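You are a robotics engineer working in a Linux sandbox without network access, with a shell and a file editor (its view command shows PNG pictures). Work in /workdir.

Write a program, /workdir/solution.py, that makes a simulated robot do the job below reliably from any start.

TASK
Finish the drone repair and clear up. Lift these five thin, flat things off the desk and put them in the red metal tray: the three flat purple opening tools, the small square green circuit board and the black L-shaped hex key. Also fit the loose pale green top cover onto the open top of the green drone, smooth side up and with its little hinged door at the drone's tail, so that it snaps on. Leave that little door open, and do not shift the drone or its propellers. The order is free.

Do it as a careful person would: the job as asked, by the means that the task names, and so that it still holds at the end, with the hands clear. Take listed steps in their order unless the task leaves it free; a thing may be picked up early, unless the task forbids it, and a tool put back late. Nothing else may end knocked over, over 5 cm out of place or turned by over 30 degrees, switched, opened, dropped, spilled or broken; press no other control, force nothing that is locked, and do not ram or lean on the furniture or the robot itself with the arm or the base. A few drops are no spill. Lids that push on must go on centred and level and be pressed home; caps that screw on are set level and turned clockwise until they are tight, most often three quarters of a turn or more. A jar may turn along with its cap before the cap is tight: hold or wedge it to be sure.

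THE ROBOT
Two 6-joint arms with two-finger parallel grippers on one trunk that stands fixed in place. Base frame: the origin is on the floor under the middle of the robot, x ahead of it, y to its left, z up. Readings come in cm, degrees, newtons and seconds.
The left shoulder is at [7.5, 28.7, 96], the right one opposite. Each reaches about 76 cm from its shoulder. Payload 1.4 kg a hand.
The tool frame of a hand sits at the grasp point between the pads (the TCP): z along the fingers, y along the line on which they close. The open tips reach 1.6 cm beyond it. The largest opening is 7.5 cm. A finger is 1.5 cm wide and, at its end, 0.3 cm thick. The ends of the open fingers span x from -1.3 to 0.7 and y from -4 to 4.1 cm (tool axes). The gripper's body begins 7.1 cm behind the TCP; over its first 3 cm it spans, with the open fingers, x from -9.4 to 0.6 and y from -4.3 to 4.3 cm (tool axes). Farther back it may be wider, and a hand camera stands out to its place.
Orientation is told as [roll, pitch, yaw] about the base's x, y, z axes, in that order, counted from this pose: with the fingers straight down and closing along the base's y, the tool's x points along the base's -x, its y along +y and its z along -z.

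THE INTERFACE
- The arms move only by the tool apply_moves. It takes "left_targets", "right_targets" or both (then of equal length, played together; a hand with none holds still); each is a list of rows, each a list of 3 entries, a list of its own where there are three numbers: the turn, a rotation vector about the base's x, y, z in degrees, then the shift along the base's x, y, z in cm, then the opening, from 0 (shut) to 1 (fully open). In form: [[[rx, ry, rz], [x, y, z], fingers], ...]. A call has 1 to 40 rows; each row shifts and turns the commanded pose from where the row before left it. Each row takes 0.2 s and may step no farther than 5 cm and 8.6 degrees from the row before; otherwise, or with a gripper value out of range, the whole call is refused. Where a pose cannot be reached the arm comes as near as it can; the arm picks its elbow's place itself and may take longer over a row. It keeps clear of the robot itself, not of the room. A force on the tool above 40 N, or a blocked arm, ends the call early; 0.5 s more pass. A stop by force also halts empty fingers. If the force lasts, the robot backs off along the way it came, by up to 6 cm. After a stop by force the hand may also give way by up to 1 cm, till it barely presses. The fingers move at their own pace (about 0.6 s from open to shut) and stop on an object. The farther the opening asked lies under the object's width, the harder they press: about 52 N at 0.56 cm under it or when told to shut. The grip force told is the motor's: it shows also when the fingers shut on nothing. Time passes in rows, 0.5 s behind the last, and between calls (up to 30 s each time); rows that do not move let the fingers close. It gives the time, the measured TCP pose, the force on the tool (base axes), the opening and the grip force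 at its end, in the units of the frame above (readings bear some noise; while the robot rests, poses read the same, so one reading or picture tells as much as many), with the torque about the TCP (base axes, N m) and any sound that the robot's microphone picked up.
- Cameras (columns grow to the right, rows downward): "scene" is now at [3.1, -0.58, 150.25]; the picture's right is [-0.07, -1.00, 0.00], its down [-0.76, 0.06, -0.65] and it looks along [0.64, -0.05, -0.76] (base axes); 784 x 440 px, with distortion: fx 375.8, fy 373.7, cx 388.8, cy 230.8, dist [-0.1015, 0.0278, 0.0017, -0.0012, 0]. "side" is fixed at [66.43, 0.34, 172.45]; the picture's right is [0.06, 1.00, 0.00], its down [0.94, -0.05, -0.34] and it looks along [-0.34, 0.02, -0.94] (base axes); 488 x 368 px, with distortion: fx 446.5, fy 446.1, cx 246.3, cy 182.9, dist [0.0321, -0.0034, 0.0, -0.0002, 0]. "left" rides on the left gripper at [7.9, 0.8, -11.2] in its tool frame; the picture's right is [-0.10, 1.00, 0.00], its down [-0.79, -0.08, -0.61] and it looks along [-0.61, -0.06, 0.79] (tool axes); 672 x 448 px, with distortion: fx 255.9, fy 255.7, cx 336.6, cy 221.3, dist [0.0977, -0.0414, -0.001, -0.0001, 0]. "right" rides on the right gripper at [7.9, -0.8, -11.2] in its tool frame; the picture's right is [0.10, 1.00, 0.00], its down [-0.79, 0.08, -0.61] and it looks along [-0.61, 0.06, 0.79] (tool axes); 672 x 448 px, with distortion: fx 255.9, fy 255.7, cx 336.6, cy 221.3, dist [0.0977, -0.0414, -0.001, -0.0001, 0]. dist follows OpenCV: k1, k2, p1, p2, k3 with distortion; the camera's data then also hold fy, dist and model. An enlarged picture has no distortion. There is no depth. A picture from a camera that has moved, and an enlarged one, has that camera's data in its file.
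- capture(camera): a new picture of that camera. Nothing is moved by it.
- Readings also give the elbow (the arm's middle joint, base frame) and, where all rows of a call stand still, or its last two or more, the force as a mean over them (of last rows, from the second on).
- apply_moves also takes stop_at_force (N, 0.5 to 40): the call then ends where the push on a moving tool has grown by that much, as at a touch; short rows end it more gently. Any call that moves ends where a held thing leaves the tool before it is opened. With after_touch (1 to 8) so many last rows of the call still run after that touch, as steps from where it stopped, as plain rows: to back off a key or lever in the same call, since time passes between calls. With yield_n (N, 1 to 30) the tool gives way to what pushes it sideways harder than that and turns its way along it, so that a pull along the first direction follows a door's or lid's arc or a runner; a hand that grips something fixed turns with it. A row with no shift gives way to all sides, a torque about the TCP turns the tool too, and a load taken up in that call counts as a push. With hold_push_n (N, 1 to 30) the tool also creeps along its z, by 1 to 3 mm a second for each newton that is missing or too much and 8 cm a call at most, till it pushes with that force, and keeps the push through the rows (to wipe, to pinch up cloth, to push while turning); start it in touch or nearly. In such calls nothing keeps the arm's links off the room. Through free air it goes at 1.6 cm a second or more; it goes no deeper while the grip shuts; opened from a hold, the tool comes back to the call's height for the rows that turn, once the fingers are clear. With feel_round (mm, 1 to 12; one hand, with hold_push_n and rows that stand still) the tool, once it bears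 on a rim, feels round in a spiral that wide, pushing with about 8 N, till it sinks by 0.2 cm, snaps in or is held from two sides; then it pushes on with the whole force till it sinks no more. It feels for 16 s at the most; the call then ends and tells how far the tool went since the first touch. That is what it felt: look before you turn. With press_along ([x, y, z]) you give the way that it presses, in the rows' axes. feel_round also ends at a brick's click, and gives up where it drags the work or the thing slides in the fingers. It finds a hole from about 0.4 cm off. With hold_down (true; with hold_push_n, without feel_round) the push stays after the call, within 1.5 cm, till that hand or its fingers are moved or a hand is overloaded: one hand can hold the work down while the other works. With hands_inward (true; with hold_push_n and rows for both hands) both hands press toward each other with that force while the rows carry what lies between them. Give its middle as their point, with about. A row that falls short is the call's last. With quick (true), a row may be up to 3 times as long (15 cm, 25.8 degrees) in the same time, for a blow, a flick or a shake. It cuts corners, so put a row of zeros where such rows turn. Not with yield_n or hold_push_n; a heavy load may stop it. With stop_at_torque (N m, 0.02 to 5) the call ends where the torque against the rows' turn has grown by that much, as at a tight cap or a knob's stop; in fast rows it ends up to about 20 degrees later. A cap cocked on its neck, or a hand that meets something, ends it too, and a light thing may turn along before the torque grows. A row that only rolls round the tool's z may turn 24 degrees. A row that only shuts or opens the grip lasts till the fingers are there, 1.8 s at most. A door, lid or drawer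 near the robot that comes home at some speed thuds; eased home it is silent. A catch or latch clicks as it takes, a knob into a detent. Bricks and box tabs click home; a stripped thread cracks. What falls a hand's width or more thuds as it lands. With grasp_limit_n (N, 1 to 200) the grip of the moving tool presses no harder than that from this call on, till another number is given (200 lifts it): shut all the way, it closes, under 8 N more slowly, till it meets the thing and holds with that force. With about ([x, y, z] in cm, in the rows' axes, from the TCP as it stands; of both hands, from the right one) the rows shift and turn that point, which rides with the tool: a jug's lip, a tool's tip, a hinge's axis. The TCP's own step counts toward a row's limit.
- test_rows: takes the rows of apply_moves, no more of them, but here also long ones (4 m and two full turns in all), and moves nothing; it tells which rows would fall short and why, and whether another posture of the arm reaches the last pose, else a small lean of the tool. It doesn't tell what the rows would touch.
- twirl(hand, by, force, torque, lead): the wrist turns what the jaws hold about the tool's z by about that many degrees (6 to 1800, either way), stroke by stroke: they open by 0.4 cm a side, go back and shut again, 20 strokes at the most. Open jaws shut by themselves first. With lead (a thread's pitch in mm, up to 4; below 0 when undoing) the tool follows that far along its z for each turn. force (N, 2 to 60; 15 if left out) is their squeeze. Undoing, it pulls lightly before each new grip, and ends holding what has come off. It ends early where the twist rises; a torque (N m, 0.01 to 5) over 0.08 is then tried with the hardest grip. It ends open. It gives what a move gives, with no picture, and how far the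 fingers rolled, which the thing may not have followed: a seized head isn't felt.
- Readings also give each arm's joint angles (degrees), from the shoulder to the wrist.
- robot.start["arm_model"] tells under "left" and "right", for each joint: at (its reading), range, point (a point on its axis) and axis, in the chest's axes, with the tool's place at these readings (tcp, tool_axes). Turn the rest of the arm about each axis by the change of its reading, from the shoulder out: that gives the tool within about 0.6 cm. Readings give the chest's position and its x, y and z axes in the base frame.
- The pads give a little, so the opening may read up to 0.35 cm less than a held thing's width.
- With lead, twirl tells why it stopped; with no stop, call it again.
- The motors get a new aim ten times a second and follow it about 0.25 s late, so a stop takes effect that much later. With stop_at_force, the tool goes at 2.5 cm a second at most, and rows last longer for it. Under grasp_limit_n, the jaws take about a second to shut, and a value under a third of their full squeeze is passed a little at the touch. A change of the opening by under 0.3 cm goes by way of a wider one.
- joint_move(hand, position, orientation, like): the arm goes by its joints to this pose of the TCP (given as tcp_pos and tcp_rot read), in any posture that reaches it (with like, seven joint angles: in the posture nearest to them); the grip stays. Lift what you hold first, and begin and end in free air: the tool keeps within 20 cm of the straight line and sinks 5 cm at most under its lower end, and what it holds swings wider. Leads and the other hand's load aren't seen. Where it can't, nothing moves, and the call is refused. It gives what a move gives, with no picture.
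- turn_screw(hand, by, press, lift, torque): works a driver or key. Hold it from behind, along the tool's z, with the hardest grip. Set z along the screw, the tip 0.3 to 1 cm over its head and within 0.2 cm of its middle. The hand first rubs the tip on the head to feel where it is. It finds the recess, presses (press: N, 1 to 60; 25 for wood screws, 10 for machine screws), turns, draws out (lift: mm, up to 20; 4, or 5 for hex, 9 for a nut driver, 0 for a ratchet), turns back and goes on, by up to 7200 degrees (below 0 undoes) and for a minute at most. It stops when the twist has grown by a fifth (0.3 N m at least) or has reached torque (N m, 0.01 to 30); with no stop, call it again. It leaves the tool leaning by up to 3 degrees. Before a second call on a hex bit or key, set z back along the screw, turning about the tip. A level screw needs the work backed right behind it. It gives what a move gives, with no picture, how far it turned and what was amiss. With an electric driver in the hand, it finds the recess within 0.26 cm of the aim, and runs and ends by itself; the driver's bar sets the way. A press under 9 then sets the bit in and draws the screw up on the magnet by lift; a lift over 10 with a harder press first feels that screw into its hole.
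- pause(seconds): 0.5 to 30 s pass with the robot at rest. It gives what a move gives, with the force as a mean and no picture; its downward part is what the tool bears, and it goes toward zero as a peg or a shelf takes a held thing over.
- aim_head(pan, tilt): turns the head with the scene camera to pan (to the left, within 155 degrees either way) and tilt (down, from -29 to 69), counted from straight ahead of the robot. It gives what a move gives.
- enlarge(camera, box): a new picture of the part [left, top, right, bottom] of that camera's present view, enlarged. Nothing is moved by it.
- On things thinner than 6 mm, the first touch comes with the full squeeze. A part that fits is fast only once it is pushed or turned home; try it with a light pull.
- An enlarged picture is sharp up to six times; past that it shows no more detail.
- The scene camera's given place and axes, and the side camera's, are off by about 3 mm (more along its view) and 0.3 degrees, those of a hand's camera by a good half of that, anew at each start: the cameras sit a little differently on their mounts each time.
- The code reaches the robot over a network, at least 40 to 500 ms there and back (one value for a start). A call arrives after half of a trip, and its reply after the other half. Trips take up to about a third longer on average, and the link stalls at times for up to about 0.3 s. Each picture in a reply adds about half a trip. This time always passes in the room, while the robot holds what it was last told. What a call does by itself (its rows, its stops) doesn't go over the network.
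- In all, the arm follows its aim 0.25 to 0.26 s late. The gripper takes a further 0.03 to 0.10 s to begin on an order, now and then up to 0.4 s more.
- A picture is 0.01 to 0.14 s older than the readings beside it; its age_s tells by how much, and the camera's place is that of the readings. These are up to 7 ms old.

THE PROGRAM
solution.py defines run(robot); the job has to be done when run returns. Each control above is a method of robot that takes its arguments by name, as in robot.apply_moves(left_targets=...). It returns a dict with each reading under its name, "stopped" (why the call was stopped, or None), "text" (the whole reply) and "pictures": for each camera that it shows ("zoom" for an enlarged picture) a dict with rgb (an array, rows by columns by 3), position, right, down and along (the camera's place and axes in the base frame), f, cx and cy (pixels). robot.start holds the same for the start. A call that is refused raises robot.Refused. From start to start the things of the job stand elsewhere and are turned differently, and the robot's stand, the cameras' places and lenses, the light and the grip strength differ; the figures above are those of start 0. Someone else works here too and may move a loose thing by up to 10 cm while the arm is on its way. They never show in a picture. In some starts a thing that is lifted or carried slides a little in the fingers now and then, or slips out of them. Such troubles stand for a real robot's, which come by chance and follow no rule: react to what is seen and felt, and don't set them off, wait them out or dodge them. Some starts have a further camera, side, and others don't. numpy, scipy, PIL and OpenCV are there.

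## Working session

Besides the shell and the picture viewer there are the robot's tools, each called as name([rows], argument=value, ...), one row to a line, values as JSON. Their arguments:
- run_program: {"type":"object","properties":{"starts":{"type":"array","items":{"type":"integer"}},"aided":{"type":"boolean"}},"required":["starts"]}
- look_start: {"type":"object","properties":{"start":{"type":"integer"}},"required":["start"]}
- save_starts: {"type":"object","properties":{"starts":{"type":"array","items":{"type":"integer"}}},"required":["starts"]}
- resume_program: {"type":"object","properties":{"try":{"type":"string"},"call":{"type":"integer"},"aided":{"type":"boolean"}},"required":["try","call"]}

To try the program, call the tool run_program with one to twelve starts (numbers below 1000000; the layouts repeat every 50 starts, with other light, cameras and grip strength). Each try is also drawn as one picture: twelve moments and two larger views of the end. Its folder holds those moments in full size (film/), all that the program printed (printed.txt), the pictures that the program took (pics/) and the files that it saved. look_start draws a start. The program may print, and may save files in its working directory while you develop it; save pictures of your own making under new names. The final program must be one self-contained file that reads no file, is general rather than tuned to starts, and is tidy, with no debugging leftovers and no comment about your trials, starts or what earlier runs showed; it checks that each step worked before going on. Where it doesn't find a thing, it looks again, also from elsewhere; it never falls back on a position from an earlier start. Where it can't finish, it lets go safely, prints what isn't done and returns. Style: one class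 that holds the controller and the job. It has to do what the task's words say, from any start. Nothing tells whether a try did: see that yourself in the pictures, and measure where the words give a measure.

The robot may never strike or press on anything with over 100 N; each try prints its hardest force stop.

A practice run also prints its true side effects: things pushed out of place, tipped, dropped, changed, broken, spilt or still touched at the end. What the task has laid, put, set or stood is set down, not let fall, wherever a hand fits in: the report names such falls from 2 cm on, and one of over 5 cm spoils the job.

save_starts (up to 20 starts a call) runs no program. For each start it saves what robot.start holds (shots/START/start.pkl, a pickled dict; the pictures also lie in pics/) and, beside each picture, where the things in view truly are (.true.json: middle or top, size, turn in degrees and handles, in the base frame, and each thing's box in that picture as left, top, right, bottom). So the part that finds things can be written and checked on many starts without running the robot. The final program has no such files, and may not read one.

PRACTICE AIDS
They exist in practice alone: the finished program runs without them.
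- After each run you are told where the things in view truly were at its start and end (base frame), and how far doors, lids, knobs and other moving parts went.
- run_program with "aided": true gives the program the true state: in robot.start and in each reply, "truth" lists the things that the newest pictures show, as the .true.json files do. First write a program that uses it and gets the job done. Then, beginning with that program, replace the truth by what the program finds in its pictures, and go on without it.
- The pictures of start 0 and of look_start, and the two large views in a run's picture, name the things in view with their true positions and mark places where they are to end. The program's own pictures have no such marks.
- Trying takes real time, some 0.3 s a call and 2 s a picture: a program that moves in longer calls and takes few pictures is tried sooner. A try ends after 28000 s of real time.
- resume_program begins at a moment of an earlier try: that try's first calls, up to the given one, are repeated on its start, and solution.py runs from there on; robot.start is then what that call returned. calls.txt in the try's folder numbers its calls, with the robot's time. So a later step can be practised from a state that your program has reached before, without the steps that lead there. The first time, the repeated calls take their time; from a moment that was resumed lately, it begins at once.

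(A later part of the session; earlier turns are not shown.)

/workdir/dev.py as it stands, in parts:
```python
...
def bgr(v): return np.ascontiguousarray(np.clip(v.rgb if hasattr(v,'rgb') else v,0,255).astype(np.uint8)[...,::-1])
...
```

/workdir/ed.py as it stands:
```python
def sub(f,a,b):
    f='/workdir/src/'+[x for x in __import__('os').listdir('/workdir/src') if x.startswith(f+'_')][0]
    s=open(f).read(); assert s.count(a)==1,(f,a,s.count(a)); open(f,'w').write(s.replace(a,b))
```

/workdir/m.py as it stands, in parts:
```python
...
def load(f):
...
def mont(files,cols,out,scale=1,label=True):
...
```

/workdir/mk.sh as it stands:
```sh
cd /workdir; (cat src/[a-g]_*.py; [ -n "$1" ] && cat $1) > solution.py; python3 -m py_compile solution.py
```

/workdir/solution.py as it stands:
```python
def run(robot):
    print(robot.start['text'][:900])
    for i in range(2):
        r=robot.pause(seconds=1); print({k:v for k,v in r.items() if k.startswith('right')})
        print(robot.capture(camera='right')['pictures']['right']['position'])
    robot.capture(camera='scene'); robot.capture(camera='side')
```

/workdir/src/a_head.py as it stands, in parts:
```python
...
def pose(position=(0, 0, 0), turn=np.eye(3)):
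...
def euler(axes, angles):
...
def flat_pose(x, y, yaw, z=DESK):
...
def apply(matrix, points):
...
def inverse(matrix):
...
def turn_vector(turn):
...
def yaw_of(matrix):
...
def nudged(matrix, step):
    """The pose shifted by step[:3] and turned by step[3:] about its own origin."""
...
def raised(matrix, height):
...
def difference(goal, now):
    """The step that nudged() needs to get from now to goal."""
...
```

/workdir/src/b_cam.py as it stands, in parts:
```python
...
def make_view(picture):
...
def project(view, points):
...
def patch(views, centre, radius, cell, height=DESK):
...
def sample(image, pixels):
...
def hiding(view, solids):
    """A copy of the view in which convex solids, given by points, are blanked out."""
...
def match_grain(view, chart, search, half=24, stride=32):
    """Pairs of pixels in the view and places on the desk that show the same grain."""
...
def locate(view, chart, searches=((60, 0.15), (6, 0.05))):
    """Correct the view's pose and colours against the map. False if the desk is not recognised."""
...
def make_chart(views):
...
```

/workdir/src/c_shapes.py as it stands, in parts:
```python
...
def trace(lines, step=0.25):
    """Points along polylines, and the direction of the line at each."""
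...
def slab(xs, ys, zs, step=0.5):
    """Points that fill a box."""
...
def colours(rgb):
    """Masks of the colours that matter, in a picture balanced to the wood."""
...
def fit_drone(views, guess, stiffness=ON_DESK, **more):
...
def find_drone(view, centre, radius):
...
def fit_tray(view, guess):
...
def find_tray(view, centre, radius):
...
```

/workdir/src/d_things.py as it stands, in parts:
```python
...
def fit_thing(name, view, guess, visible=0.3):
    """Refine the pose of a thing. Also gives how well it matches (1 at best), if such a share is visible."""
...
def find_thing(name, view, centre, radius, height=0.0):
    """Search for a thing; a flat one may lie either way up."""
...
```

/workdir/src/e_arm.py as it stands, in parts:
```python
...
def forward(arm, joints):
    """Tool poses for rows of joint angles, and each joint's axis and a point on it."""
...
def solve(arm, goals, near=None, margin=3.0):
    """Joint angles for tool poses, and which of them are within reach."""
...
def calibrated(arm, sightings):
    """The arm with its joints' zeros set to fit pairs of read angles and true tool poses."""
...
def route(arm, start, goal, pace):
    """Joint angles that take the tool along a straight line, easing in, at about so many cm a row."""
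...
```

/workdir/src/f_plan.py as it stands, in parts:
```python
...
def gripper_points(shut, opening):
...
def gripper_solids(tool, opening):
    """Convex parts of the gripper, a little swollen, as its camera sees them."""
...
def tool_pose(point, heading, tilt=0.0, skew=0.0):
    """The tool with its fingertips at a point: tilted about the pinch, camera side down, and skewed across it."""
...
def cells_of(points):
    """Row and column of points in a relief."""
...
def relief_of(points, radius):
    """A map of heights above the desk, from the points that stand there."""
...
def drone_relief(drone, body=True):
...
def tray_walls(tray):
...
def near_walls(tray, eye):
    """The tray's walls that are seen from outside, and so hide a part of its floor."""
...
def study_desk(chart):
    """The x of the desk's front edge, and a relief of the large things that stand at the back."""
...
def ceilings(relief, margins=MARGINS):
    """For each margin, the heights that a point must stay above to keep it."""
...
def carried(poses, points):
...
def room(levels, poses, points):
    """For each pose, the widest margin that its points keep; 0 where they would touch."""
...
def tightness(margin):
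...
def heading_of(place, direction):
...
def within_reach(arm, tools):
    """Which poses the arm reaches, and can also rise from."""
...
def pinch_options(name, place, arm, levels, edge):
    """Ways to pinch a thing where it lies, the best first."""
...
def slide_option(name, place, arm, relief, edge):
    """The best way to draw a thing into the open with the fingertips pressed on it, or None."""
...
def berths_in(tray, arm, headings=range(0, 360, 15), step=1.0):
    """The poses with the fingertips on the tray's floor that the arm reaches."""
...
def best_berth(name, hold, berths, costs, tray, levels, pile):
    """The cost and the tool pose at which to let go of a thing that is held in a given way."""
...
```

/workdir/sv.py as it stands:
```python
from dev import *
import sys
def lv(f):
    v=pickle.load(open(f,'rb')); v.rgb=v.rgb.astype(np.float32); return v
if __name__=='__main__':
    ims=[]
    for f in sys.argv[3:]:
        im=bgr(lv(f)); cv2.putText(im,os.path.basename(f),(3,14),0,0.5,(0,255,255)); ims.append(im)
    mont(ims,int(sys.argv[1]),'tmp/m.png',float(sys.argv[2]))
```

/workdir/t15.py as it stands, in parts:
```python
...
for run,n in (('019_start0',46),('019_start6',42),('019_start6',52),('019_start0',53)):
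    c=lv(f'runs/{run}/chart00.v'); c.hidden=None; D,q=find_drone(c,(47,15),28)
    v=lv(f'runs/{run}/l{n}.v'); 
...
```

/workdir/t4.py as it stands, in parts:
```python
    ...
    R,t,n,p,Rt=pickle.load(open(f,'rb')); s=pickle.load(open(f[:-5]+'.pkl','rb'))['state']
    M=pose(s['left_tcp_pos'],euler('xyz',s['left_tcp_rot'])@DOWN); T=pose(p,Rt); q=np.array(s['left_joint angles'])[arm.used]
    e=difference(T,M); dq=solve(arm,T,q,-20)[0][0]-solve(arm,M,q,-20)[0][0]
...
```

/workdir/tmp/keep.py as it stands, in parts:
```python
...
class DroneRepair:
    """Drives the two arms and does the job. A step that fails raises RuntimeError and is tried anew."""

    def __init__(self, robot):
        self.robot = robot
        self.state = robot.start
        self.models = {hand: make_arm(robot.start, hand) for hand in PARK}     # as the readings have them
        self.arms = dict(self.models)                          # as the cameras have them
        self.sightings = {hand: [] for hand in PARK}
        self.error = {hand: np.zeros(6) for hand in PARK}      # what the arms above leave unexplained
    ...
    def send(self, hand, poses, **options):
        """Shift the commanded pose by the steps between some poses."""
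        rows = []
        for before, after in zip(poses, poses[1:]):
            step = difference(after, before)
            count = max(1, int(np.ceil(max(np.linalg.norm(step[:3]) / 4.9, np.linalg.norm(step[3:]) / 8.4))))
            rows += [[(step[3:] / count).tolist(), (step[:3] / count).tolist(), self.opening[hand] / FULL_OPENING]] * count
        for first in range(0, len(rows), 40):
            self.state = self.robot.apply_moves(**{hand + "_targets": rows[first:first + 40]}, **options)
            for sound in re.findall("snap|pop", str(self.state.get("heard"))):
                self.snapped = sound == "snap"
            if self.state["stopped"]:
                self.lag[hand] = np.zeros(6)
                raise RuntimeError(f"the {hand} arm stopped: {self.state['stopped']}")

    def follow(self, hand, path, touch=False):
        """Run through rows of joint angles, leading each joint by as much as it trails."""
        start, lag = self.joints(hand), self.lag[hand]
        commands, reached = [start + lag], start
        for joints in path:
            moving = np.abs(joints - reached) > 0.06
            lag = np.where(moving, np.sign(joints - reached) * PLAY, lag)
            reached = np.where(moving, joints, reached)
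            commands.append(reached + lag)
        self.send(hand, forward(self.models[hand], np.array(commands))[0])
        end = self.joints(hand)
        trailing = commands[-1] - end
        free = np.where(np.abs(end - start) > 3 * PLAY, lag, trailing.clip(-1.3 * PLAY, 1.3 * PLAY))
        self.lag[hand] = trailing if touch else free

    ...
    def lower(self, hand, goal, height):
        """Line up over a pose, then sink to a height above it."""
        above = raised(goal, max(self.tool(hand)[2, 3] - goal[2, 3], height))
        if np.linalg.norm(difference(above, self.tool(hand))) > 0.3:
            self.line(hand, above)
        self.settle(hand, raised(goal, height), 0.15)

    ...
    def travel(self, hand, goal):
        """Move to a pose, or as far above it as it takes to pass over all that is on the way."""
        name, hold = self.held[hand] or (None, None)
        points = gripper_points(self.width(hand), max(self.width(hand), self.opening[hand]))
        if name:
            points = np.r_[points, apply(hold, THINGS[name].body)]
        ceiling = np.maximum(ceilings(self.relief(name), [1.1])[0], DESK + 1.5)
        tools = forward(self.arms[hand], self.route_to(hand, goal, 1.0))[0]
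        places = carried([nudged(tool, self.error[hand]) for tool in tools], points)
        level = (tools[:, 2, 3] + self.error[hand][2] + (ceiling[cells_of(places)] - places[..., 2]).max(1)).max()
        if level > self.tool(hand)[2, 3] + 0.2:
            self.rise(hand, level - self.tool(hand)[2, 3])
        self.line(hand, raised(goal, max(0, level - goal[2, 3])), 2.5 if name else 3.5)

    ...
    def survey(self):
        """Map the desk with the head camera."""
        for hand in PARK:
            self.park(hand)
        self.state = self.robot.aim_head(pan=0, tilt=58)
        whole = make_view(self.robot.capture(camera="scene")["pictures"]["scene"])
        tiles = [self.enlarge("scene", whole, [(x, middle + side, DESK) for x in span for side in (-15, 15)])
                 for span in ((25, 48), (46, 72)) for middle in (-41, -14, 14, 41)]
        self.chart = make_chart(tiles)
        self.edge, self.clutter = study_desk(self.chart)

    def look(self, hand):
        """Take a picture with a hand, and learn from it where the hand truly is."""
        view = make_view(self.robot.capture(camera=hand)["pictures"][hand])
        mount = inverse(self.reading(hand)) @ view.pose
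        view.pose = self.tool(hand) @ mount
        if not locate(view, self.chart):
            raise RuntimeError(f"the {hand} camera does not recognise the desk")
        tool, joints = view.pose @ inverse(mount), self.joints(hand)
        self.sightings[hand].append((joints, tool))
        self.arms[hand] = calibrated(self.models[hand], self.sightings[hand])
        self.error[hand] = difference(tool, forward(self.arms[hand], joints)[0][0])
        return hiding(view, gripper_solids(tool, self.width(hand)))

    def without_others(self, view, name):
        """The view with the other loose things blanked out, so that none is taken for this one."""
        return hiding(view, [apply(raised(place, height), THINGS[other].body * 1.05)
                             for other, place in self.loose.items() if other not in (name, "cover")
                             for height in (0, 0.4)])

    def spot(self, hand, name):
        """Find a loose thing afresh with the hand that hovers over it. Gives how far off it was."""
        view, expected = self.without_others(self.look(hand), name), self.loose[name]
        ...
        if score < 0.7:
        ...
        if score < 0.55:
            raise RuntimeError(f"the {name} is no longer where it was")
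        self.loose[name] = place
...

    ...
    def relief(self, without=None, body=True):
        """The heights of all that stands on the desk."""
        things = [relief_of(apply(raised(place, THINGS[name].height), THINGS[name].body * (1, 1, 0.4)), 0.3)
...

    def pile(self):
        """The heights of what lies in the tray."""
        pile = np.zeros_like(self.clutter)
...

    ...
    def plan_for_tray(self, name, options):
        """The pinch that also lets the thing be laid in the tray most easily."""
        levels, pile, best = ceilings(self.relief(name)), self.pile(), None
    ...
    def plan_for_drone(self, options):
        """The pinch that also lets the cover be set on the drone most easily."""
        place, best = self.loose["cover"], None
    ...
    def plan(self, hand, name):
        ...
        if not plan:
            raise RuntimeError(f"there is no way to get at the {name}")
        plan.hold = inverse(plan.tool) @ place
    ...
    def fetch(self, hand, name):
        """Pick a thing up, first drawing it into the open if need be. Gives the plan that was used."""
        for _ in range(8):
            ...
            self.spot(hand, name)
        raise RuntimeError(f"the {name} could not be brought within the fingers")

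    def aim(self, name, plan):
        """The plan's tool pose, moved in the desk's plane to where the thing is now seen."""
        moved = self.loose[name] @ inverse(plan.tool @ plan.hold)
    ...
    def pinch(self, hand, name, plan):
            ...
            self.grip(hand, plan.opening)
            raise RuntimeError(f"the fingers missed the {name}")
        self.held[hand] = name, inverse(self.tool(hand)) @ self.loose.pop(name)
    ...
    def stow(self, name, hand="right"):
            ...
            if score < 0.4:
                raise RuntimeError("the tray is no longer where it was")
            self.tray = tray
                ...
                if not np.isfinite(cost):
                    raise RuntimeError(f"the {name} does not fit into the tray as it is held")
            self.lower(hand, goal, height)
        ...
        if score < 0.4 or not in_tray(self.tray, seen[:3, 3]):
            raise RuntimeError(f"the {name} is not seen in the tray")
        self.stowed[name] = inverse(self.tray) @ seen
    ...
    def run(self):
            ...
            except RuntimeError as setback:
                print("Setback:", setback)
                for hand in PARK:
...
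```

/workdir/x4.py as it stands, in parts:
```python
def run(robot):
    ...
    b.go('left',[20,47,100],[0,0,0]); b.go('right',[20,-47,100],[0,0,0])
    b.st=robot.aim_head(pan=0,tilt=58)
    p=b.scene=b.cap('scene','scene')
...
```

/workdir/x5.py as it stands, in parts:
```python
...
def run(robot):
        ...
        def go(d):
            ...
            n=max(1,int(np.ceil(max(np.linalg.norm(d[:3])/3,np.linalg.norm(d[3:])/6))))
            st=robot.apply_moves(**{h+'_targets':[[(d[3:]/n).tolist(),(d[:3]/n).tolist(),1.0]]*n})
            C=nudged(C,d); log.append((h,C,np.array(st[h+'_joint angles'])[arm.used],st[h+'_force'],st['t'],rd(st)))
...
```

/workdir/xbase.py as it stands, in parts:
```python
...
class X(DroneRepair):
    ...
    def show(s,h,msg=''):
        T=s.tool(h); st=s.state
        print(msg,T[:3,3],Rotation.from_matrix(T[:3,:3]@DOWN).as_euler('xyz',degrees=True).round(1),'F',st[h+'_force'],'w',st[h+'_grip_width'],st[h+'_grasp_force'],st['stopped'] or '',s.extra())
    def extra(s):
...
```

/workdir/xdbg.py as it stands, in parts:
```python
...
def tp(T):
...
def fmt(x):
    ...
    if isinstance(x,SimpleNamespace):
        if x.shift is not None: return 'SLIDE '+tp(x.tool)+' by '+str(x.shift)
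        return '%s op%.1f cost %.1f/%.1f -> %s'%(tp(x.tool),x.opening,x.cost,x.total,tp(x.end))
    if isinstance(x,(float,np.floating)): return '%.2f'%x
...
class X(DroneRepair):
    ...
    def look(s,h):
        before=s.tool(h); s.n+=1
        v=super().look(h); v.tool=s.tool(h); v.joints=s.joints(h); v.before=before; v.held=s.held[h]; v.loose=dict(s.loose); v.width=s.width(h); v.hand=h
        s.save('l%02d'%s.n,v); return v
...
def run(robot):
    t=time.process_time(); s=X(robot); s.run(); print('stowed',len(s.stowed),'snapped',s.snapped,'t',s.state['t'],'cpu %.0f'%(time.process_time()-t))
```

View /workdir/tmp/m.png

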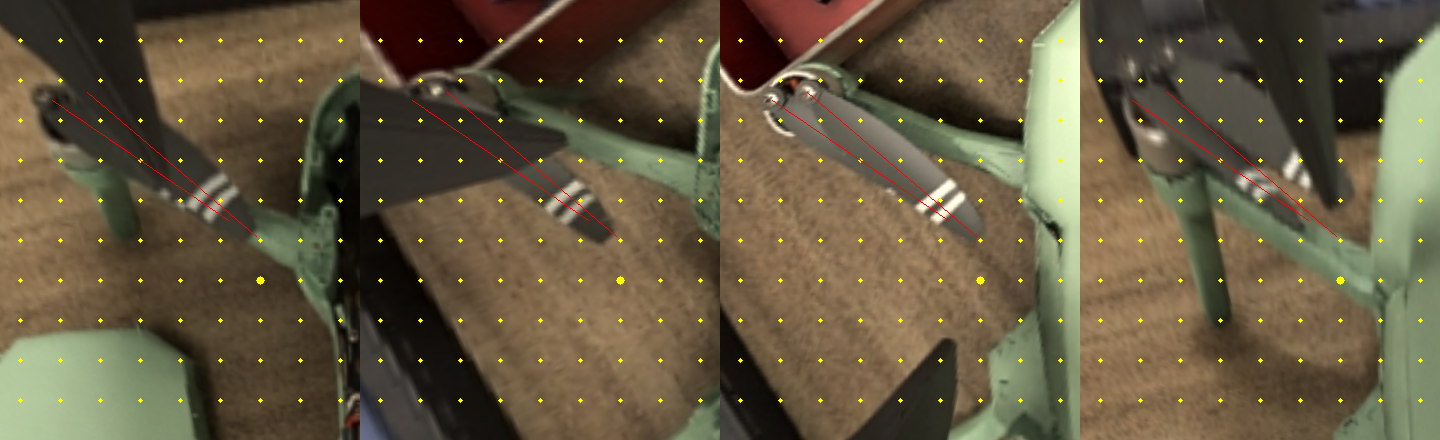

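```bash
cd /workdir && grep -n "stowed" runs/019_start6/log.txt runs/019_start1/log.txt| cut -c1-130; cat > t16.py <<'E'
from sv import *
import sys
ims=[]
for a in sys.argv[1:]:
    run,n,col=a.split(':'); v=lv(glob.glob(f'runs/{run}/l{int(n):02d}.v')[0])
    c=lv(f'runs/{run}/chart00.v'); c.hidden=None; T,q=find_tray(c,(47,0),28); T,q=fit_tray(v,T)
    v=hiding(v,near_walls(T,v.pose[:3,3])); p=patch([v],T[:3,3],8,0.05,DESK+0.6)
    im=bgr(255*(p.rgb/255).clip(0,1)**0.7); q=patch([v],T[:3,3],8,0.1,DESK+0.6); m=colours(q.rgb)[col]&q.seen
    ims+=[im,cv2.resize(np.uint8(m)*255,im.shape[1::-1])[...,None].repeat(3,2)]
mont(ims,4,'tmp/m.png',1)
E
python3 t16.py 019_start0:7:grey 019_start6:7:grey 019_start1:7:grey 019_start6:41:green
```

```text
runs/019_start6/log.txt:20:  77 L07 stowed hex key 0.65 [2.15 0.21 -0.38 | 0.9 -10.5 -3.3]
runs/019_start6/log.txt:32: 127 L14 stowed wedge 0.76 [1.69 0.72 -1.16 | 0.9 9.5 9.3]
runs/019_start6/log.txt:44: 173 L21 stowed pry tool 0.75 [0.57 -0.05 -1.18 | 0.0 10.6 -1.0]
runs/019_start6/log.txt:64: 279 L34 stowed case opener 0.74 [0.35 -0.14 -0.75 | -0.3 -0.7 -5.6]
runs/019_start6/log.txt:76: 328 L41 stowed board 0.40 [-0.44 -0.16 -0.82 | 1.0 10.2 -178.0]
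runs/019_start1/log.txt:20:  78 L07 stowed hex key 0.43 [0.06 0.05 0.11 | 0.3 -0.3 -0.2]
runs/019_start1/log.txt:32: 120 L14 stowed wedge 1.01 [0.08 -0.04 -0.13 | -0.0 -0.3 -0.5]
```

View /workdir/tmp/m.png

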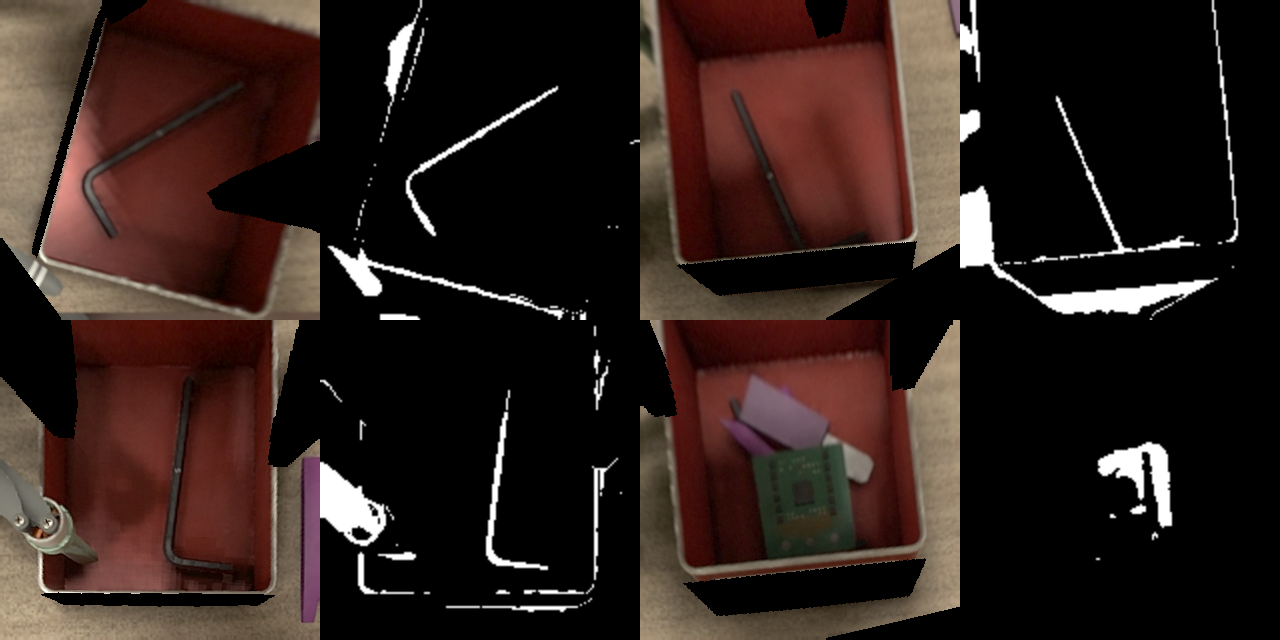

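```bash
cd /workdir && cat > t17.py <<'E'
from sv import *
import sys
ims=[]
for a in sys.argv[1:]:
    run,n=a.split(':'); v=lv(glob.glob(f'runs/{run}/l{int(n):02d}.v')[0])
    c=lv(f'runs/{run}/chart00.v'); c.hidden=None; T,q=find_tray(c,(47,0),28); T,q=fit_tray(v,T)
    p=patch([v],T[:3,3],7,0.1,DESK+0.6)
    r,g,b=np.moveaxis(np.log(cv2.GaussianBlur(p.rgb,(0,0),1.0).clip(0)+5),-1,0)
    f=lambda x,lo,hi: cv2.applyColorMap(np.uint8(np.clip(np.round((x-lo)/(hi-lo)*10)/10,0,1)*255),cv2.COLORMAP_TURBO)
    ims+=[cv2.resize(x,None,fx=1.6,fy=1.6,interpolation=cv2.INTER_NEAREST) for x in (bgr(255*(p.rgb/255).clip(0,1)**0.6),f(g-r,-1.2,0.3),f(b-g,-0.5,0.5))]
    if n=='41': print(p.rgb[95:112:4,62:85:5].round().reshape(-1,3).T)
bar=cv2.applyColorMap(np.uint8(np.repeat(np.linspace(0,255,11),20))[None].repeat(224,0),cv2.COLORMAP_TURBO)
mont(ims,6,'tmp/m.png',1)
E
python3 t17.py 019_start0:7 019_start6:7 019_start1:7 019_start6:41 019_start0:45 019_start0:38
```

```text
[[23. 27. 25. 25. 23. 15. 17. 17. 17. 15. 25. 11.  9. 13. 14. 10.  7. 10. 19. 41. 93. 83. 77. 66. 55.]
 [18. 19. 20. 19. 23. 18. 21. 17. 18. 21. 23. 17. 14. 17. 18. 14. 11. 11. 16. 35. 82. 71. 64. 48. 28.]
 [ 8. 10.  9.  9. 14.  9. 12.  9. 10. 14. 16. 10.  8. 10. 11.  8.  6.  5. 10. 25. 66. 58. 50. 36. 19.]]
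```

View /workdir/tmp/m.png

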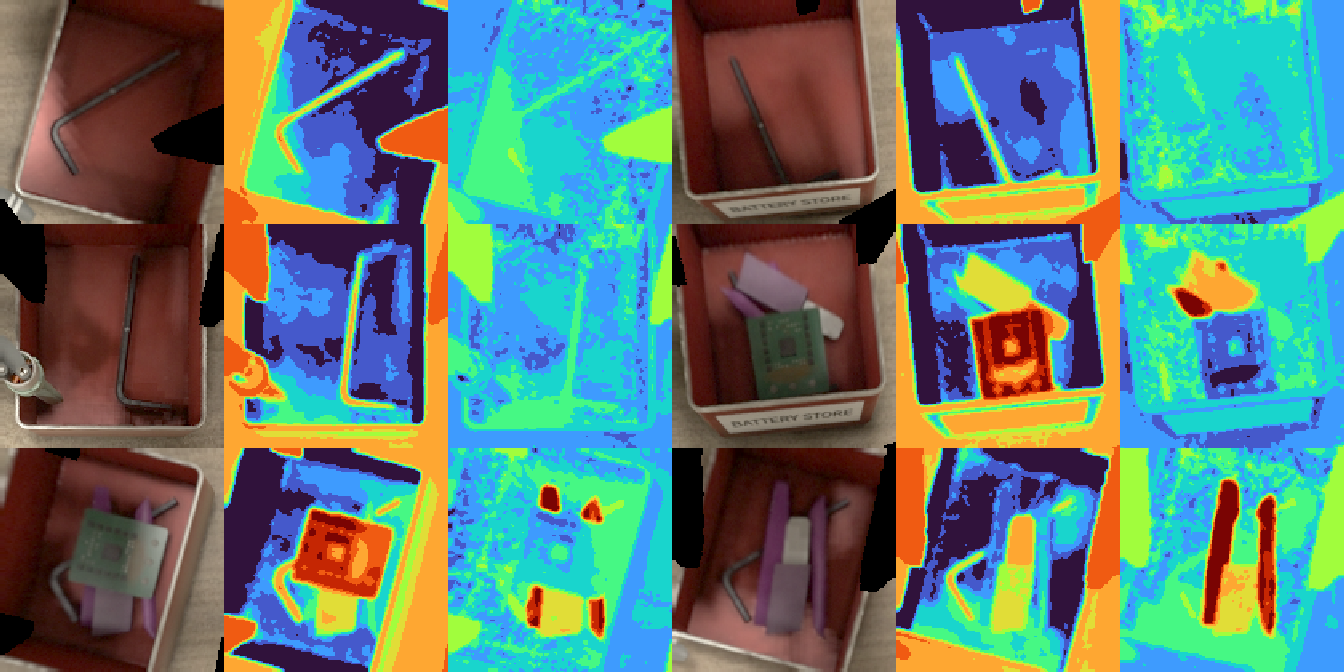

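```bash
cd /workdir && cp -r src tmp/src_019 && python3 - <<'E'
from ed import sub
# cameras
sub('b','lens=lens, hidden=None,\n                           pose=pose(picture','lens=lens, hidden=None, on_red=False,\n                           pose=pose(picture')
sub('b','cell=cell, hidden=None,\n                           pose=pose(eye,','cell=cell, hidden=None,\n                           on_red=False, pose=pose(eye,')
sub('b','''    """Correct the view's pose and colours against the map. False if the desk is not recognised."""
    guess = view.pose
    for search, tolerance in searches:
        pixels, places = match_grain(view, chart, search)''','''    """The view's true pose and the gain that matches its colours to the map, or None."""
    guess, view = view.pose, changed(view)
    for search, tolerance in searches:
        pixels, places = match_grain(view, chart, search, stride)''')
sub('b','def locate(view, chart, searches=((60, 0.15), (6, 0.05))):','def locate(view, chart, stride, searches=((60, 0.15), (6, 0.05))):')
sub('b','def match_grain(view, chart, search, half=24, stride=32):','def match_grain(view, chart, search, stride, half=24):')
sub('b','''            view.pose = guess
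            return False
        start''','''            return None
        start''')
sub('b','''        view.pose = guess
        return False
    ratio = sample(chart.rgb, project(chart, places[good])) / (sample(view.rgb, pixels[good]) + 1)
    view.gain = np.nanmedian(ratio, axis=0).astype(np.float32)
    view.rgb = view.rgb * view.gain
    view.matches = int(good.sum())
    return True
''','''        return None
    ratio = sample(chart.rgb, project(chart, places[good])) / (sample(view.rgb, pixels[good]) + 1)
    return view.pose, np.nanmedian(ratio, axis=0).astype(np.float32)
''')
sub('b','    return SimpleNamespace(**{**vars(view), "hidden": hidden})','    return changed(view, hidden=hidden)')
sub('b','''    chart.gain = (WOOD / np.median(chart.rgb[340:660:4, ::4].reshape(-1, 3), axis=0)).astype(np.float32)
    chart.rgb *= chart.gain
''','''    chart.rgb *= (WOOD / np.median(chart.rgb[340:660:4, ::4].reshape(-1, 3), axis=0)).astype(np.float32)
''')
sub('a','''# ---------------------------------------------------------------- poses
''','''def changed(record, **fields):
    return SimpleNamespace(**{**vars(record), **fields})


# ---------------------------------------------------------------- poses
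''')
sub('a','''    return np.r_[goal[:3, 3] - now[:3, 3], turn_vector(goal[:3, :3] @ now[:3, :3].T)]
''','''    return np.r_[goal[:3, 3] - now[:3, 3], turn_vector(goal[:3, :3] @ now[:3, :3].T)]


def distance(goal, now):
    """How far apart two poses are, ten degrees counting as a cm."""
    return np.linalg.norm(difference(goal, now) * [1, 1, 1, 0.1, 0.1, 0.1])
''')
sub('e','    return SimpleNamespace(**{**vars(arm), "at": arm.at - least_squares(misses, np.zeros(6)).x})','    return changed(arm, at=arm.at - least_squares(misses, np.zeros(6)).x)')
sub('e','''    tool = Rotation.from_matrix(np.array(model["tool_axes"]).T).as_matrix()
    return SimpleNamespace(used=used, at=np.array(model["at"])[used], range=np.array(model["range"])[used],''','''    tool = Rotation.from_matrix(np.array(model["tool_axes"]).T).as_matrix()
    ranges = np.array(model["range"], float)[used]
    ranges[2, 0] = LEAST_BEND - 10
    return SimpleNamespace(used=used, at=np.array(model["at"])[used], range=ranges,''')
sub('e','''- arms

def make_arm''','''- arms

LEAST_BEND = 40                                            # of the elbow; a straighter arm is unsteady


def make_arm''')
sub('e','< 0.05\n\n\n\ndef','< 0.05\n\n\ndef')
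# colours
sub('c','''def colours(rgb):
    """Masks of the colours that matter, in a picture balanced to the wood."""''','''def colours(rgb, on_red=False):
    """Masks of the colours that matter, in a picture balanced to the wood. The tray dims and tints them."""''')
sub('c','(np.maximum(r, g) < 4.0) & (g - r > -0.4)','(np.maximum(r, g) < 4.0) & (g - r > (-0.58 if on_red else -0.4))')
sub('c','(b - g < -0.02) & (g > 3.5),','(b - g < -0.02) & (on_red | (g > 3.5)),')
sub('c','(b - g > 0.08) & (r > 3.6),','(b - g > 0.08) & (r > (3.2 if on_red else 3.6)),')
sub('c','dict(colours(fine.rgb), seen','dict(colours(fine.rgb, view.on_red), seen')
sub('c','''def find_cover(view''','''def arms_shown(view, drone):
    """The share of the drone's arms in view that are seen where its pose puts them."""
    pixels = project(view, apply(drone, trace(DRONE_ARMS, 0.1)[0]))
    pale = sample(np.where(view.hidden, np.float32("nan"), np.float32(colours(view.rgb)["green"])), pixels)
    return np.nansum(pale) / max(np.isfinite(pale).sum(), 30)


def find_cover(view''')
sub('d','FLAT_THINGS = list(THINGS)\n','')
sub('d','pinches=[(-1.4, 0.4, 0, 5.4)]','pinches=[(-1.52, 0.4, 0, 5.4)]')
# planning
sub('f','(trace(blades, 0.1)[0], 0.3, 0.2)','(trace(blades, 0.1)[0], 0.4, 0.2)')
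sub('f','''def in_tray(tray''','''def inside_tray(view, tray):
    """The view with all blanked out but the inside of the tray."""
    opening = hiding(changed(view, hidden=None), [apply(tray, slab((-6, 6), (-4.8, 4.8), (TRAY_HEIGHT,) * 2, 2))])
    return changed(view, hidden=view.hidden | (1 - opening.hidden), on_red=True)


def outside_tray(view, tray):
    return hiding(view, [apply(tray, slab((-6.4, 6.4), (-5.2, 5.2), (0, TRAY_HEIGHT), 4))])


def in_tray(tray''')
sub('f','''def near_walls(tray, eye):
    """The tray's walls that are seen from outside, and so hide a part of its floor."""
    return [wall for wall in tray_walls(tray) if (eye - wall.mean(0))[:2] @ (wall.mean(0) - tray[:3, 3])[:2] > 0]


''','')
sub('f','''def in_tray(tray, points, margin=0.0):
    return (np.abs(apply(inverse(tray), points)[..., :2]) < TRAY_HALF - margin).all(-1)''','''def in_tray(tray, points):
    return (np.abs(apply(inverse(tray), points)[..., :2]) < TRAY_HALF).all(-1)''')
sub('f','''    good[good] = solve(arm, raised(tools[good], HOVER), joints[good])[1] if good.any() else []
    return good''','''    if good.any():
        joints, risen = solve(arm, raised(tools[good], HOVER), joints[good])
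        good[good] = risen & (joints[:, 2] > LEAST_BEND)
    return good''')
sub('f','''        tools = np.array([tool_pose(point, *way) for way in ways])
        reached''','''        lead = (THINGS[name].height / 4, 0, 0)             # the fingers widen away from the camera
        tools = np.array([tool_pose(point - euler("z", way[0]) @ lead, *way) for way in ways])
        reached''')
sub('f','''            options += [SimpleNamespace(cost=cost, tool=tool, width=width, opening=opening, shift=None)
                        for cost, tool, good in zip(costs, tools, reached) if good and cost < 8]
''','''            options += [SimpleNamespace(cost=cost + sum(distance(inverse(tool) @ place, hold) < 0.7 for hold in failed),
                                        tool=tool, width=width, opening=opening, shift=None)
                        for cost, tool, good in zip(costs, tools, reached) if good and cost < 8]
''')
sub('f','''def pinch_options(name, place, arm, levels, edge):
    """Ways to pinch a thing where it lies, the best first."""''','''def pinch_options(name, place, arm, levels, edge, failed=()):
    """Ways to pinch a thing where it lies, the best first; holds that have failed come later."""''')
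sub('f','np.inf)\n\n\n\n# ---','np.inf)\n\n\n# ---')
E
cat > src/g_job.py <<'E'


# ---------------------------------------------------------------- the job

PLAY = np.array([0.23, 0.8, 0.45, 0.27, 0.26, 0.33])       # how far friction lets each joint trail
PARK = {"left": pose((20, 47, 100), DOWN), "right": pose((20, -47, 100), DOWN)}
SEAT = pose((0.92, -0.08, 3.33), euler("xyz", (-1.2, -2.4, -0.2)))     # of the cover on the drone
PRESS = 1.3                                                # how far the fingertips aim below what they rest on
RELEASE = 0.8                                              # how much the fingers open to let go
TRIES = 6


class DroneRepair:
    """Drives the two arms and does the job. A step that fails raises RuntimeError and is tried anew."""

    def __init__(self, robot):
        self.robot = robot
        self.state = robot.start
        self.models = {hand: make_arm(robot.start, hand) for hand in PARK}     # as the readings have them
        self.arms = dict(self.models)                          # as the cameras have them
        self.sightings = {hand: [] for hand in PARK}
        self.error = {hand: np.zeros(6) for hand in PARK}      # what the arms above leave unexplained
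        self.lag = {hand: np.zeros(6) for hand in PARK}        # commanded less read joint angles
        self.gain = {}                                         # of the hands' cameras
        self.opening = {hand: FULL_OPENING for hand in PARK}
        self.held = None                                       # hand, name, width, and hold: its pose in the tool frame
        self.chart = self.edge = self.clutter = self.drone = self.tray = None
        self.loose = {}                                        # poses of the things still to move
        self.homes = {}                                        # where each last lay on the desk
        self.holds = {name: [] for name in THINGS}             # how each has been pinched so far
        self.stowed = {}                                       # poses in the tray's frame
        self.snapped = False                                   # the cover was heard to snap on
        self.seated = False                                    # and was seen in its place
        self.failures = dict.fromkeys(THINGS, 0)

    def note(self, *a):
        pass

    # ------------------------------------------------------------ moving

    def ask(self, control, **arguments):
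        reply = getattr(self.robot, control)(**arguments)
        for sound in re.findall("snap|pop", str(reply.get("heard"))):
            self.snapped = sound == "snap"
        return reply

    def reading(self, hand):
        return pose(self.state[hand + "_tcp_pos"], euler("xyz", self.state[hand + "_tcp_rot"]) @ DOWN)

    def joints(self, hand):
        model = self.models[hand]
        return solve(model, self.reading(hand), np.array(self.state[hand + "_joint angles"])[model.used], -30)[0][0]

    def tool(self, hand):
        return nudged(forward(self.arms[hand], self.joints(hand))[0][0], self.error[hand])

    def width(self, hand):
        return self.state[hand + "_grip_width"]

    def send(self, hand, poses, **options):
        """Shift the commanded pose by the steps between some poses."""
        rows = []
        for before, after in zip(poses, poses[1:]):
            step = difference(after, before)
            count = max(1, int(np.ceil(max(np.linalg.norm(step[:3]) / 4.9, np.linalg.norm(step[3:]) / 8.4))))
            rows += [[(step[3:] / count).tolist(), (step[:3] / count).tolist(), self.opening[hand] / FULL_OPENING]] * count
        for first in range(0, len(rows), 40):
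            self.state = self.ask("apply_moves", **{hand + "_targets": rows[first:first + 40]}, **options)
            if self.state["stopped"]:
                self.lag[hand] = np.zeros(6)
                if "left the tool" in self.state["stopped"]:
                    self.held = None
                raise RuntimeError(f"the {hand} arm {self.state['stopped']}")

    def follow(self, hand, path, touch=False):
        """Run through rows of joint angles, leading each joint by as much as it trails."""
        start, lag = self.joints(hand), self.lag[hand]
        commands, reached = [start + lag], start
        for joints in path:
            moving = np.abs(joints - reached) > 0.06
            lag = np.where(moving, np.sign(joints - reached) * PLAY, lag)
            reached = np.where(moving, joints, reached)
            commands.append(reached + lag)
        self.send(hand, forward(self.models[hand], np.array(commands))[0])
        end = self.joints(hand)
        trailing = commands[-1] - end
        free = np.where(np.abs(end - start) > 3 * PLAY, lag, trailing.clip(-1.3 * PLAY, 1.3 * PLAY))
        self.lag[hand] = trailing if touch else free

    def route_to(self, hand, goal, pace):
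        return route(self.arms[hand], self.joints(hand), nudged(goal, -self.error[hand]), pace)

    def line(self, hand, goal, pace=2.5, touch=False):
        self.follow(hand, self.route_to(hand, goal, pace), touch)

    def settle(self, hand, goal, tolerance=0.1):
        for _ in range(3):
            self.line(hand, goal, 1.0)
            if distance(goal, self.tool(hand)) < tolerance:
                break

    def lower(self, hand, goal, height):
        """Line up over a pose, then sink to a height above it."""
        above = raised(goal, max(self.tool(hand)[2, 3] - goal[2, 3], height))
        if np.linalg.norm(difference(above, self.tool(hand))) > 0.3:
            self.line(hand, above)
        self.settle(hand, raised(goal, height), 0.15)

    def rise(self, hand, height):
        self.line(hand, raised(self.tool(hand), height), 1.5)

    def travel(self, hand, goal):
        """Move to a pose, or as far above it as it takes to pass over all that is on the way."""
        self.park("left" if hand == "right" else "right")
        if not self.sightings[hand]:
            self.line(hand, raised(goal, DESK + 11 - goal[2, 3]), 3.5)
            self.look(hand)
        points = gripper_points(self.width(hand), max(self.width(hand), self.opening[hand]))
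        if self.held:
            points = np.r_[points, apply(self.held.hold, THINGS[self.held.name].body)]
        ceiling = np.maximum(ceilings(self.relief(), [1.1])[0], DESK + 1.5)
        tools = forward(self.arms[hand], self.route_to(hand, goal, 1.0))[0]
        places = carried([nudged(tool, self.error[hand]) for tool in tools], points)
        level = (tools[:, 2, 3] + self.error[hand][2] + (ceiling[cells_of(places)] - places[..., 2]).max(1)).max()
        if level > self.tool(hand)[2, 3] + 0.2:
            self.rise(hand, level - self.tool(hand)[2, 3])
        self.line(hand, raised(goal, max(0, level - goal[2, 3])), 2.5 if self.held else 3.5)

    def park(self, hand):
        if distance(PARK[hand], self.tool(hand)) > 8:
            if self.tool(hand)[2, 3] < DESK + 9:
                self.rise(hand, DESK + 9.5 - self.tool(hand)[2, 3])
            self.opening[hand] = FULL_OPENING
            self.line(hand, PARK[hand], 4)

    def grip(self, hand, opening, **options):
        self.opening[hand] = float(np.clip(opening, 0, FULL_OPENING))
        self.send(hand, [np.eye(4)] * 2, **options)

    # ------------------------------------------------------------ looking

    def picture(self, camera):
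        return make_view(self.ask("capture", camera=camera)["pictures"][camera])

    def survey(self):
        """Map the desk with the head camera."""
        for hand in PARK:
            self.park(hand)
        self.state = self.ask("aim_head", pan=0, tilt=58)
        whole, tiles = self.picture("scene"), []
        for span, middle in product(((25, 48), (46, 72)), (-41, -14, 14, 41)):
            pixels = project(whole, [(x, middle + side, DESK) for x in span for side in (-15, 15)])
            pixels = pixels.clip(0, whole.rgb.shape[1::-1])
            box = [int(value) for value in (*pixels.min(0), *pixels.max(0))]
            tiles.append(make_view(self.ask("enlarge", camera="scene", box=box)["pictures"]["zoom"]))
        self.chart = make_chart(tiles)
        self.edge, self.clutter = study_desk(self.chart)

    def look(self, hand):
        """Take a picture with a hand, and learn from it where the hand truly is."""
        for stride in (32, 20):
            view = self.picture(hand)
            mount = inverse(self.reading(hand)) @ view.pose
            view.pose = self.tool(hand) @ mount
            found = locate(view, self.chart, stride)
            if found:
                view.pose, self.gain[hand] = found
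                tool, joints = view.pose @ inverse(mount), self.joints(hand)
                self.sightings[hand].append((joints, tool))
                self.arms[hand] = calibrated(self.models[hand], self.sightings[hand])
                self.error[hand] = difference(tool, forward(self.arms[hand], joints)[0][0])
                break
            self.note('UNLOCATED', stride)
            self.state = self.ask("pause", seconds=1)
        if not self.sightings[hand]:
            raise RuntimeError(f"the {hand} camera does not recognise the desk")
        view.rgb *= self.gain[hand]
        return hiding(view, gripper_solids(self.tool(hand), self.width(hand)))

    def without_others(self, view, name):
        """The view with the other loose things blanked out, so that none is taken for this one."""
        return hiding(view, [apply(raised(place, height), THINGS[other].body * 1.05)
                             for other, place in self.loose.items() if other not in (name, "cover")
                             for height in (0, 0.4)])

    def spot(self, hand, name):
        """Find a loose thing afresh with the hand that hovers over it. Gives how far off it was."""
        view, expected = self.without_others(self.look(hand), name), self.loose[name]
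        place, score = fit_thing(name, view, expected)
        if score < 0.7:
            place, score = better((place, score), find_thing(name, view, expected[:3, 3], 17, expected[2, 3] - DESK))
        self.note('spot', name, score, place)
        if score < 0.55:
            raise RuntimeError(f"the {name} is no longer where it was")
        self.loose[name] = place
        return np.linalg.norm(apply(place, THINGS[name].body) - apply(expected, THINGS[name].body), axis=1).max()

    def check_hold(self):
        """Look at the thing in the hand, and note how it lies in the fingers."""
        held = self.held
        view, tool = self.look(held.hand), self.tool(held.hand)
        if self.width(held.hand) < max(0.12, held.width - 0.7):
            raise RuntimeError(f"the {held.name} has slipped")
        place, score = fit_thing(held.name, view, tool @ held.hold)
        if score < 0.5:
            slips = [pose((along, 0, 0), euler("y", droop)) for along in (-0.8, 0, 0.8) for droop in (-10, 0, 10)]
            fits = [fit_thing(held.name, view, tool @ slip @ held.hold) for slip in slips]
            place, score = better((place, score), *[fit for fit in fits if fit[1] > score + 0.2])
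        self.note('hold', held.name, score, inverse(tool @ held.hold) @ place)
        if score > 0.4:
            held.hold = inverse(tool) @ place
        elif held.name == "cover":
            raise RuntimeError("the cover is not seen in the fingers")
        return view

    def missing(self):
        return [name for name in THINGS if name not in self.stowed and not (name == "cover" and self.seated)]

    def find_on_desk(self, name, view, centres, radius):
        """The best match for a thing outside the tray; the cover may also lie on the drone."""
        view = self.without_others(outside_tray(view, self.tray), name)
        if name == "cover":
            fit = find_cover(view, self.drone[:3, 3], 14, SEAT[2, 3]) if self.holds[name] else (None, 0)
        else:
            view, fit = hiding(view, [apply(self.drone, slab((-6, 7), (-3, 3), (1, 3.5), 2))]), (None, 0)
        for centre in centres:
            if fit[1] < 0.8:
                fit = better(fit, find_thing(name, view, centre, radius))
        return fit

    def take_stock(self):
        """Find the tray, the drone and whatever is still to be moved."""
        self.survey()
        self.tray = self.renewed(self.tray, "tray", *find_tray(self.chart, (47, 0), 32))
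        self.drone = self.renewed(self.drone, "drone", *find_drone(self.chart, (47, 15), 32))
        self.loose = {}
        areas = {name: [(49, 22), (49, -24)][::1 if name == "cover" else -1] for name in self.missing()}
        fits = {name: self.find_on_desk(name, self.chart, areas[name], 33) for name in areas}
        for name in sorted(fits, key=lambda name: -fits[name][1]):
            place, score = fits[name]
            if score > 0.55 and any(distance(flat_pose(*place[:2, 3], 0), flat_pose(*other[:2, 3], 0)) < 4
                                    for other in self.loose.values()):
                place, score = self.find_on_desk(name, self.chart, areas[name], 33)
            self.note('stock', name, score, place)
            if score > 0.55:
                self.loose[name] = place

    def renewed(self, known, name, place, score):
        self.note('stock', name, score, place)
        if score < 0.55 and known is None:
            raise RuntimeError(f"the {name} is not in sight")
        return known if score < 0.55 else place

    def search(self, name):
        """Look with the hands for a thing that the head does not see: in the tray, then along the desk."""
        stations = [(self.tray[:3, 3], heading) for heading in (0, 90, -90)]
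        stations += [(np.array([47, y, DESK]), heading) for y in (-20, 20, -38, 38) for heading in (0, 90 * np.sign(y))]
        for point, heading in stations:
            hand, goal = "right" if point[1] < 10 else "left", tool_pose(point + (0, 0, 7), heading)
            if not within_reach(self.arms[hand], goal[None])[0]:
                continue
            self.opening[hand] = FULL_OPENING
            self.travel(hand, goal)
            view = self.look(hand)
            place, score = self.find_on_desk(name, view, [point], 18)
            self.note('search', name, score, place)
            if score > 0.6:
                self.loose[name] = place
                return
            if name != "cover" and self.seen_in_tray(name, view):
                return
        raise RuntimeError(f"the {name} is nowhere to be seen")

    def seen_in_tray(self, name, view, expected=None):
        """Whether the view shows a thing in the tray; if so, it counts as stowed."""
        view, level = inside_tray(view, self.tray), TRAY_FLOOR + self.pile().max() / 2
        place, score = (None, 0) if expected is None else fit_thing(name, view, laid_flat(expected, DESK + level))
        if score < 0.5:
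            place, score = better((place, score), find_thing(name, view, self.tray[:3, 3], 9, level))
        self.note('in tray', name, score, place if expected is None else inverse(expected) @ place)
        if score > (0.5 if expected is None else 0.35) and in_tray(self.tray, place[:3, 3]):
            self.stowed[name] = inverse(self.tray) @ place
        return name in self.stowed

    def relief(self, without=None, body=True):
        """The heights of all that stands on the desk."""
        things = [relief_of(apply(raised(place, THINGS[name].height), THINGS[name].body * (1, 1, 0.4)), 0.3)
                  for name, place in self.loose.items() if name != without]
        walls = relief_of(np.vstack(tray_walls(self.tray)), 0.2)
        return np.max([self.clutter, drone_relief(self.drone, body), walls, *things], 0)

    def pile(self):
        """The heights of what lies in the tray."""
        pile = np.zeros_like(self.clutter)
        for name, place in self.stowed.items():
            body = apply(self.tray @ place, THINGS[name].body)
            body[:, 2] = DESK + pile[cells_of(body)].max() + THINGS[name].height
            pile = np.maximum(pile, relief_of(body, 0.4))
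        return pile

    # ------------------------------------------------------------ picking up

    def pinches(self, hand, name):
        place = self.loose[name]
        levels = ceilings(self.relief(name, body=on_desk(place)))
        return pinch_options(name, place, self.arms[hand], levels, self.edge, self.holds[name])

    def plan_for_tray(self, hand, name):
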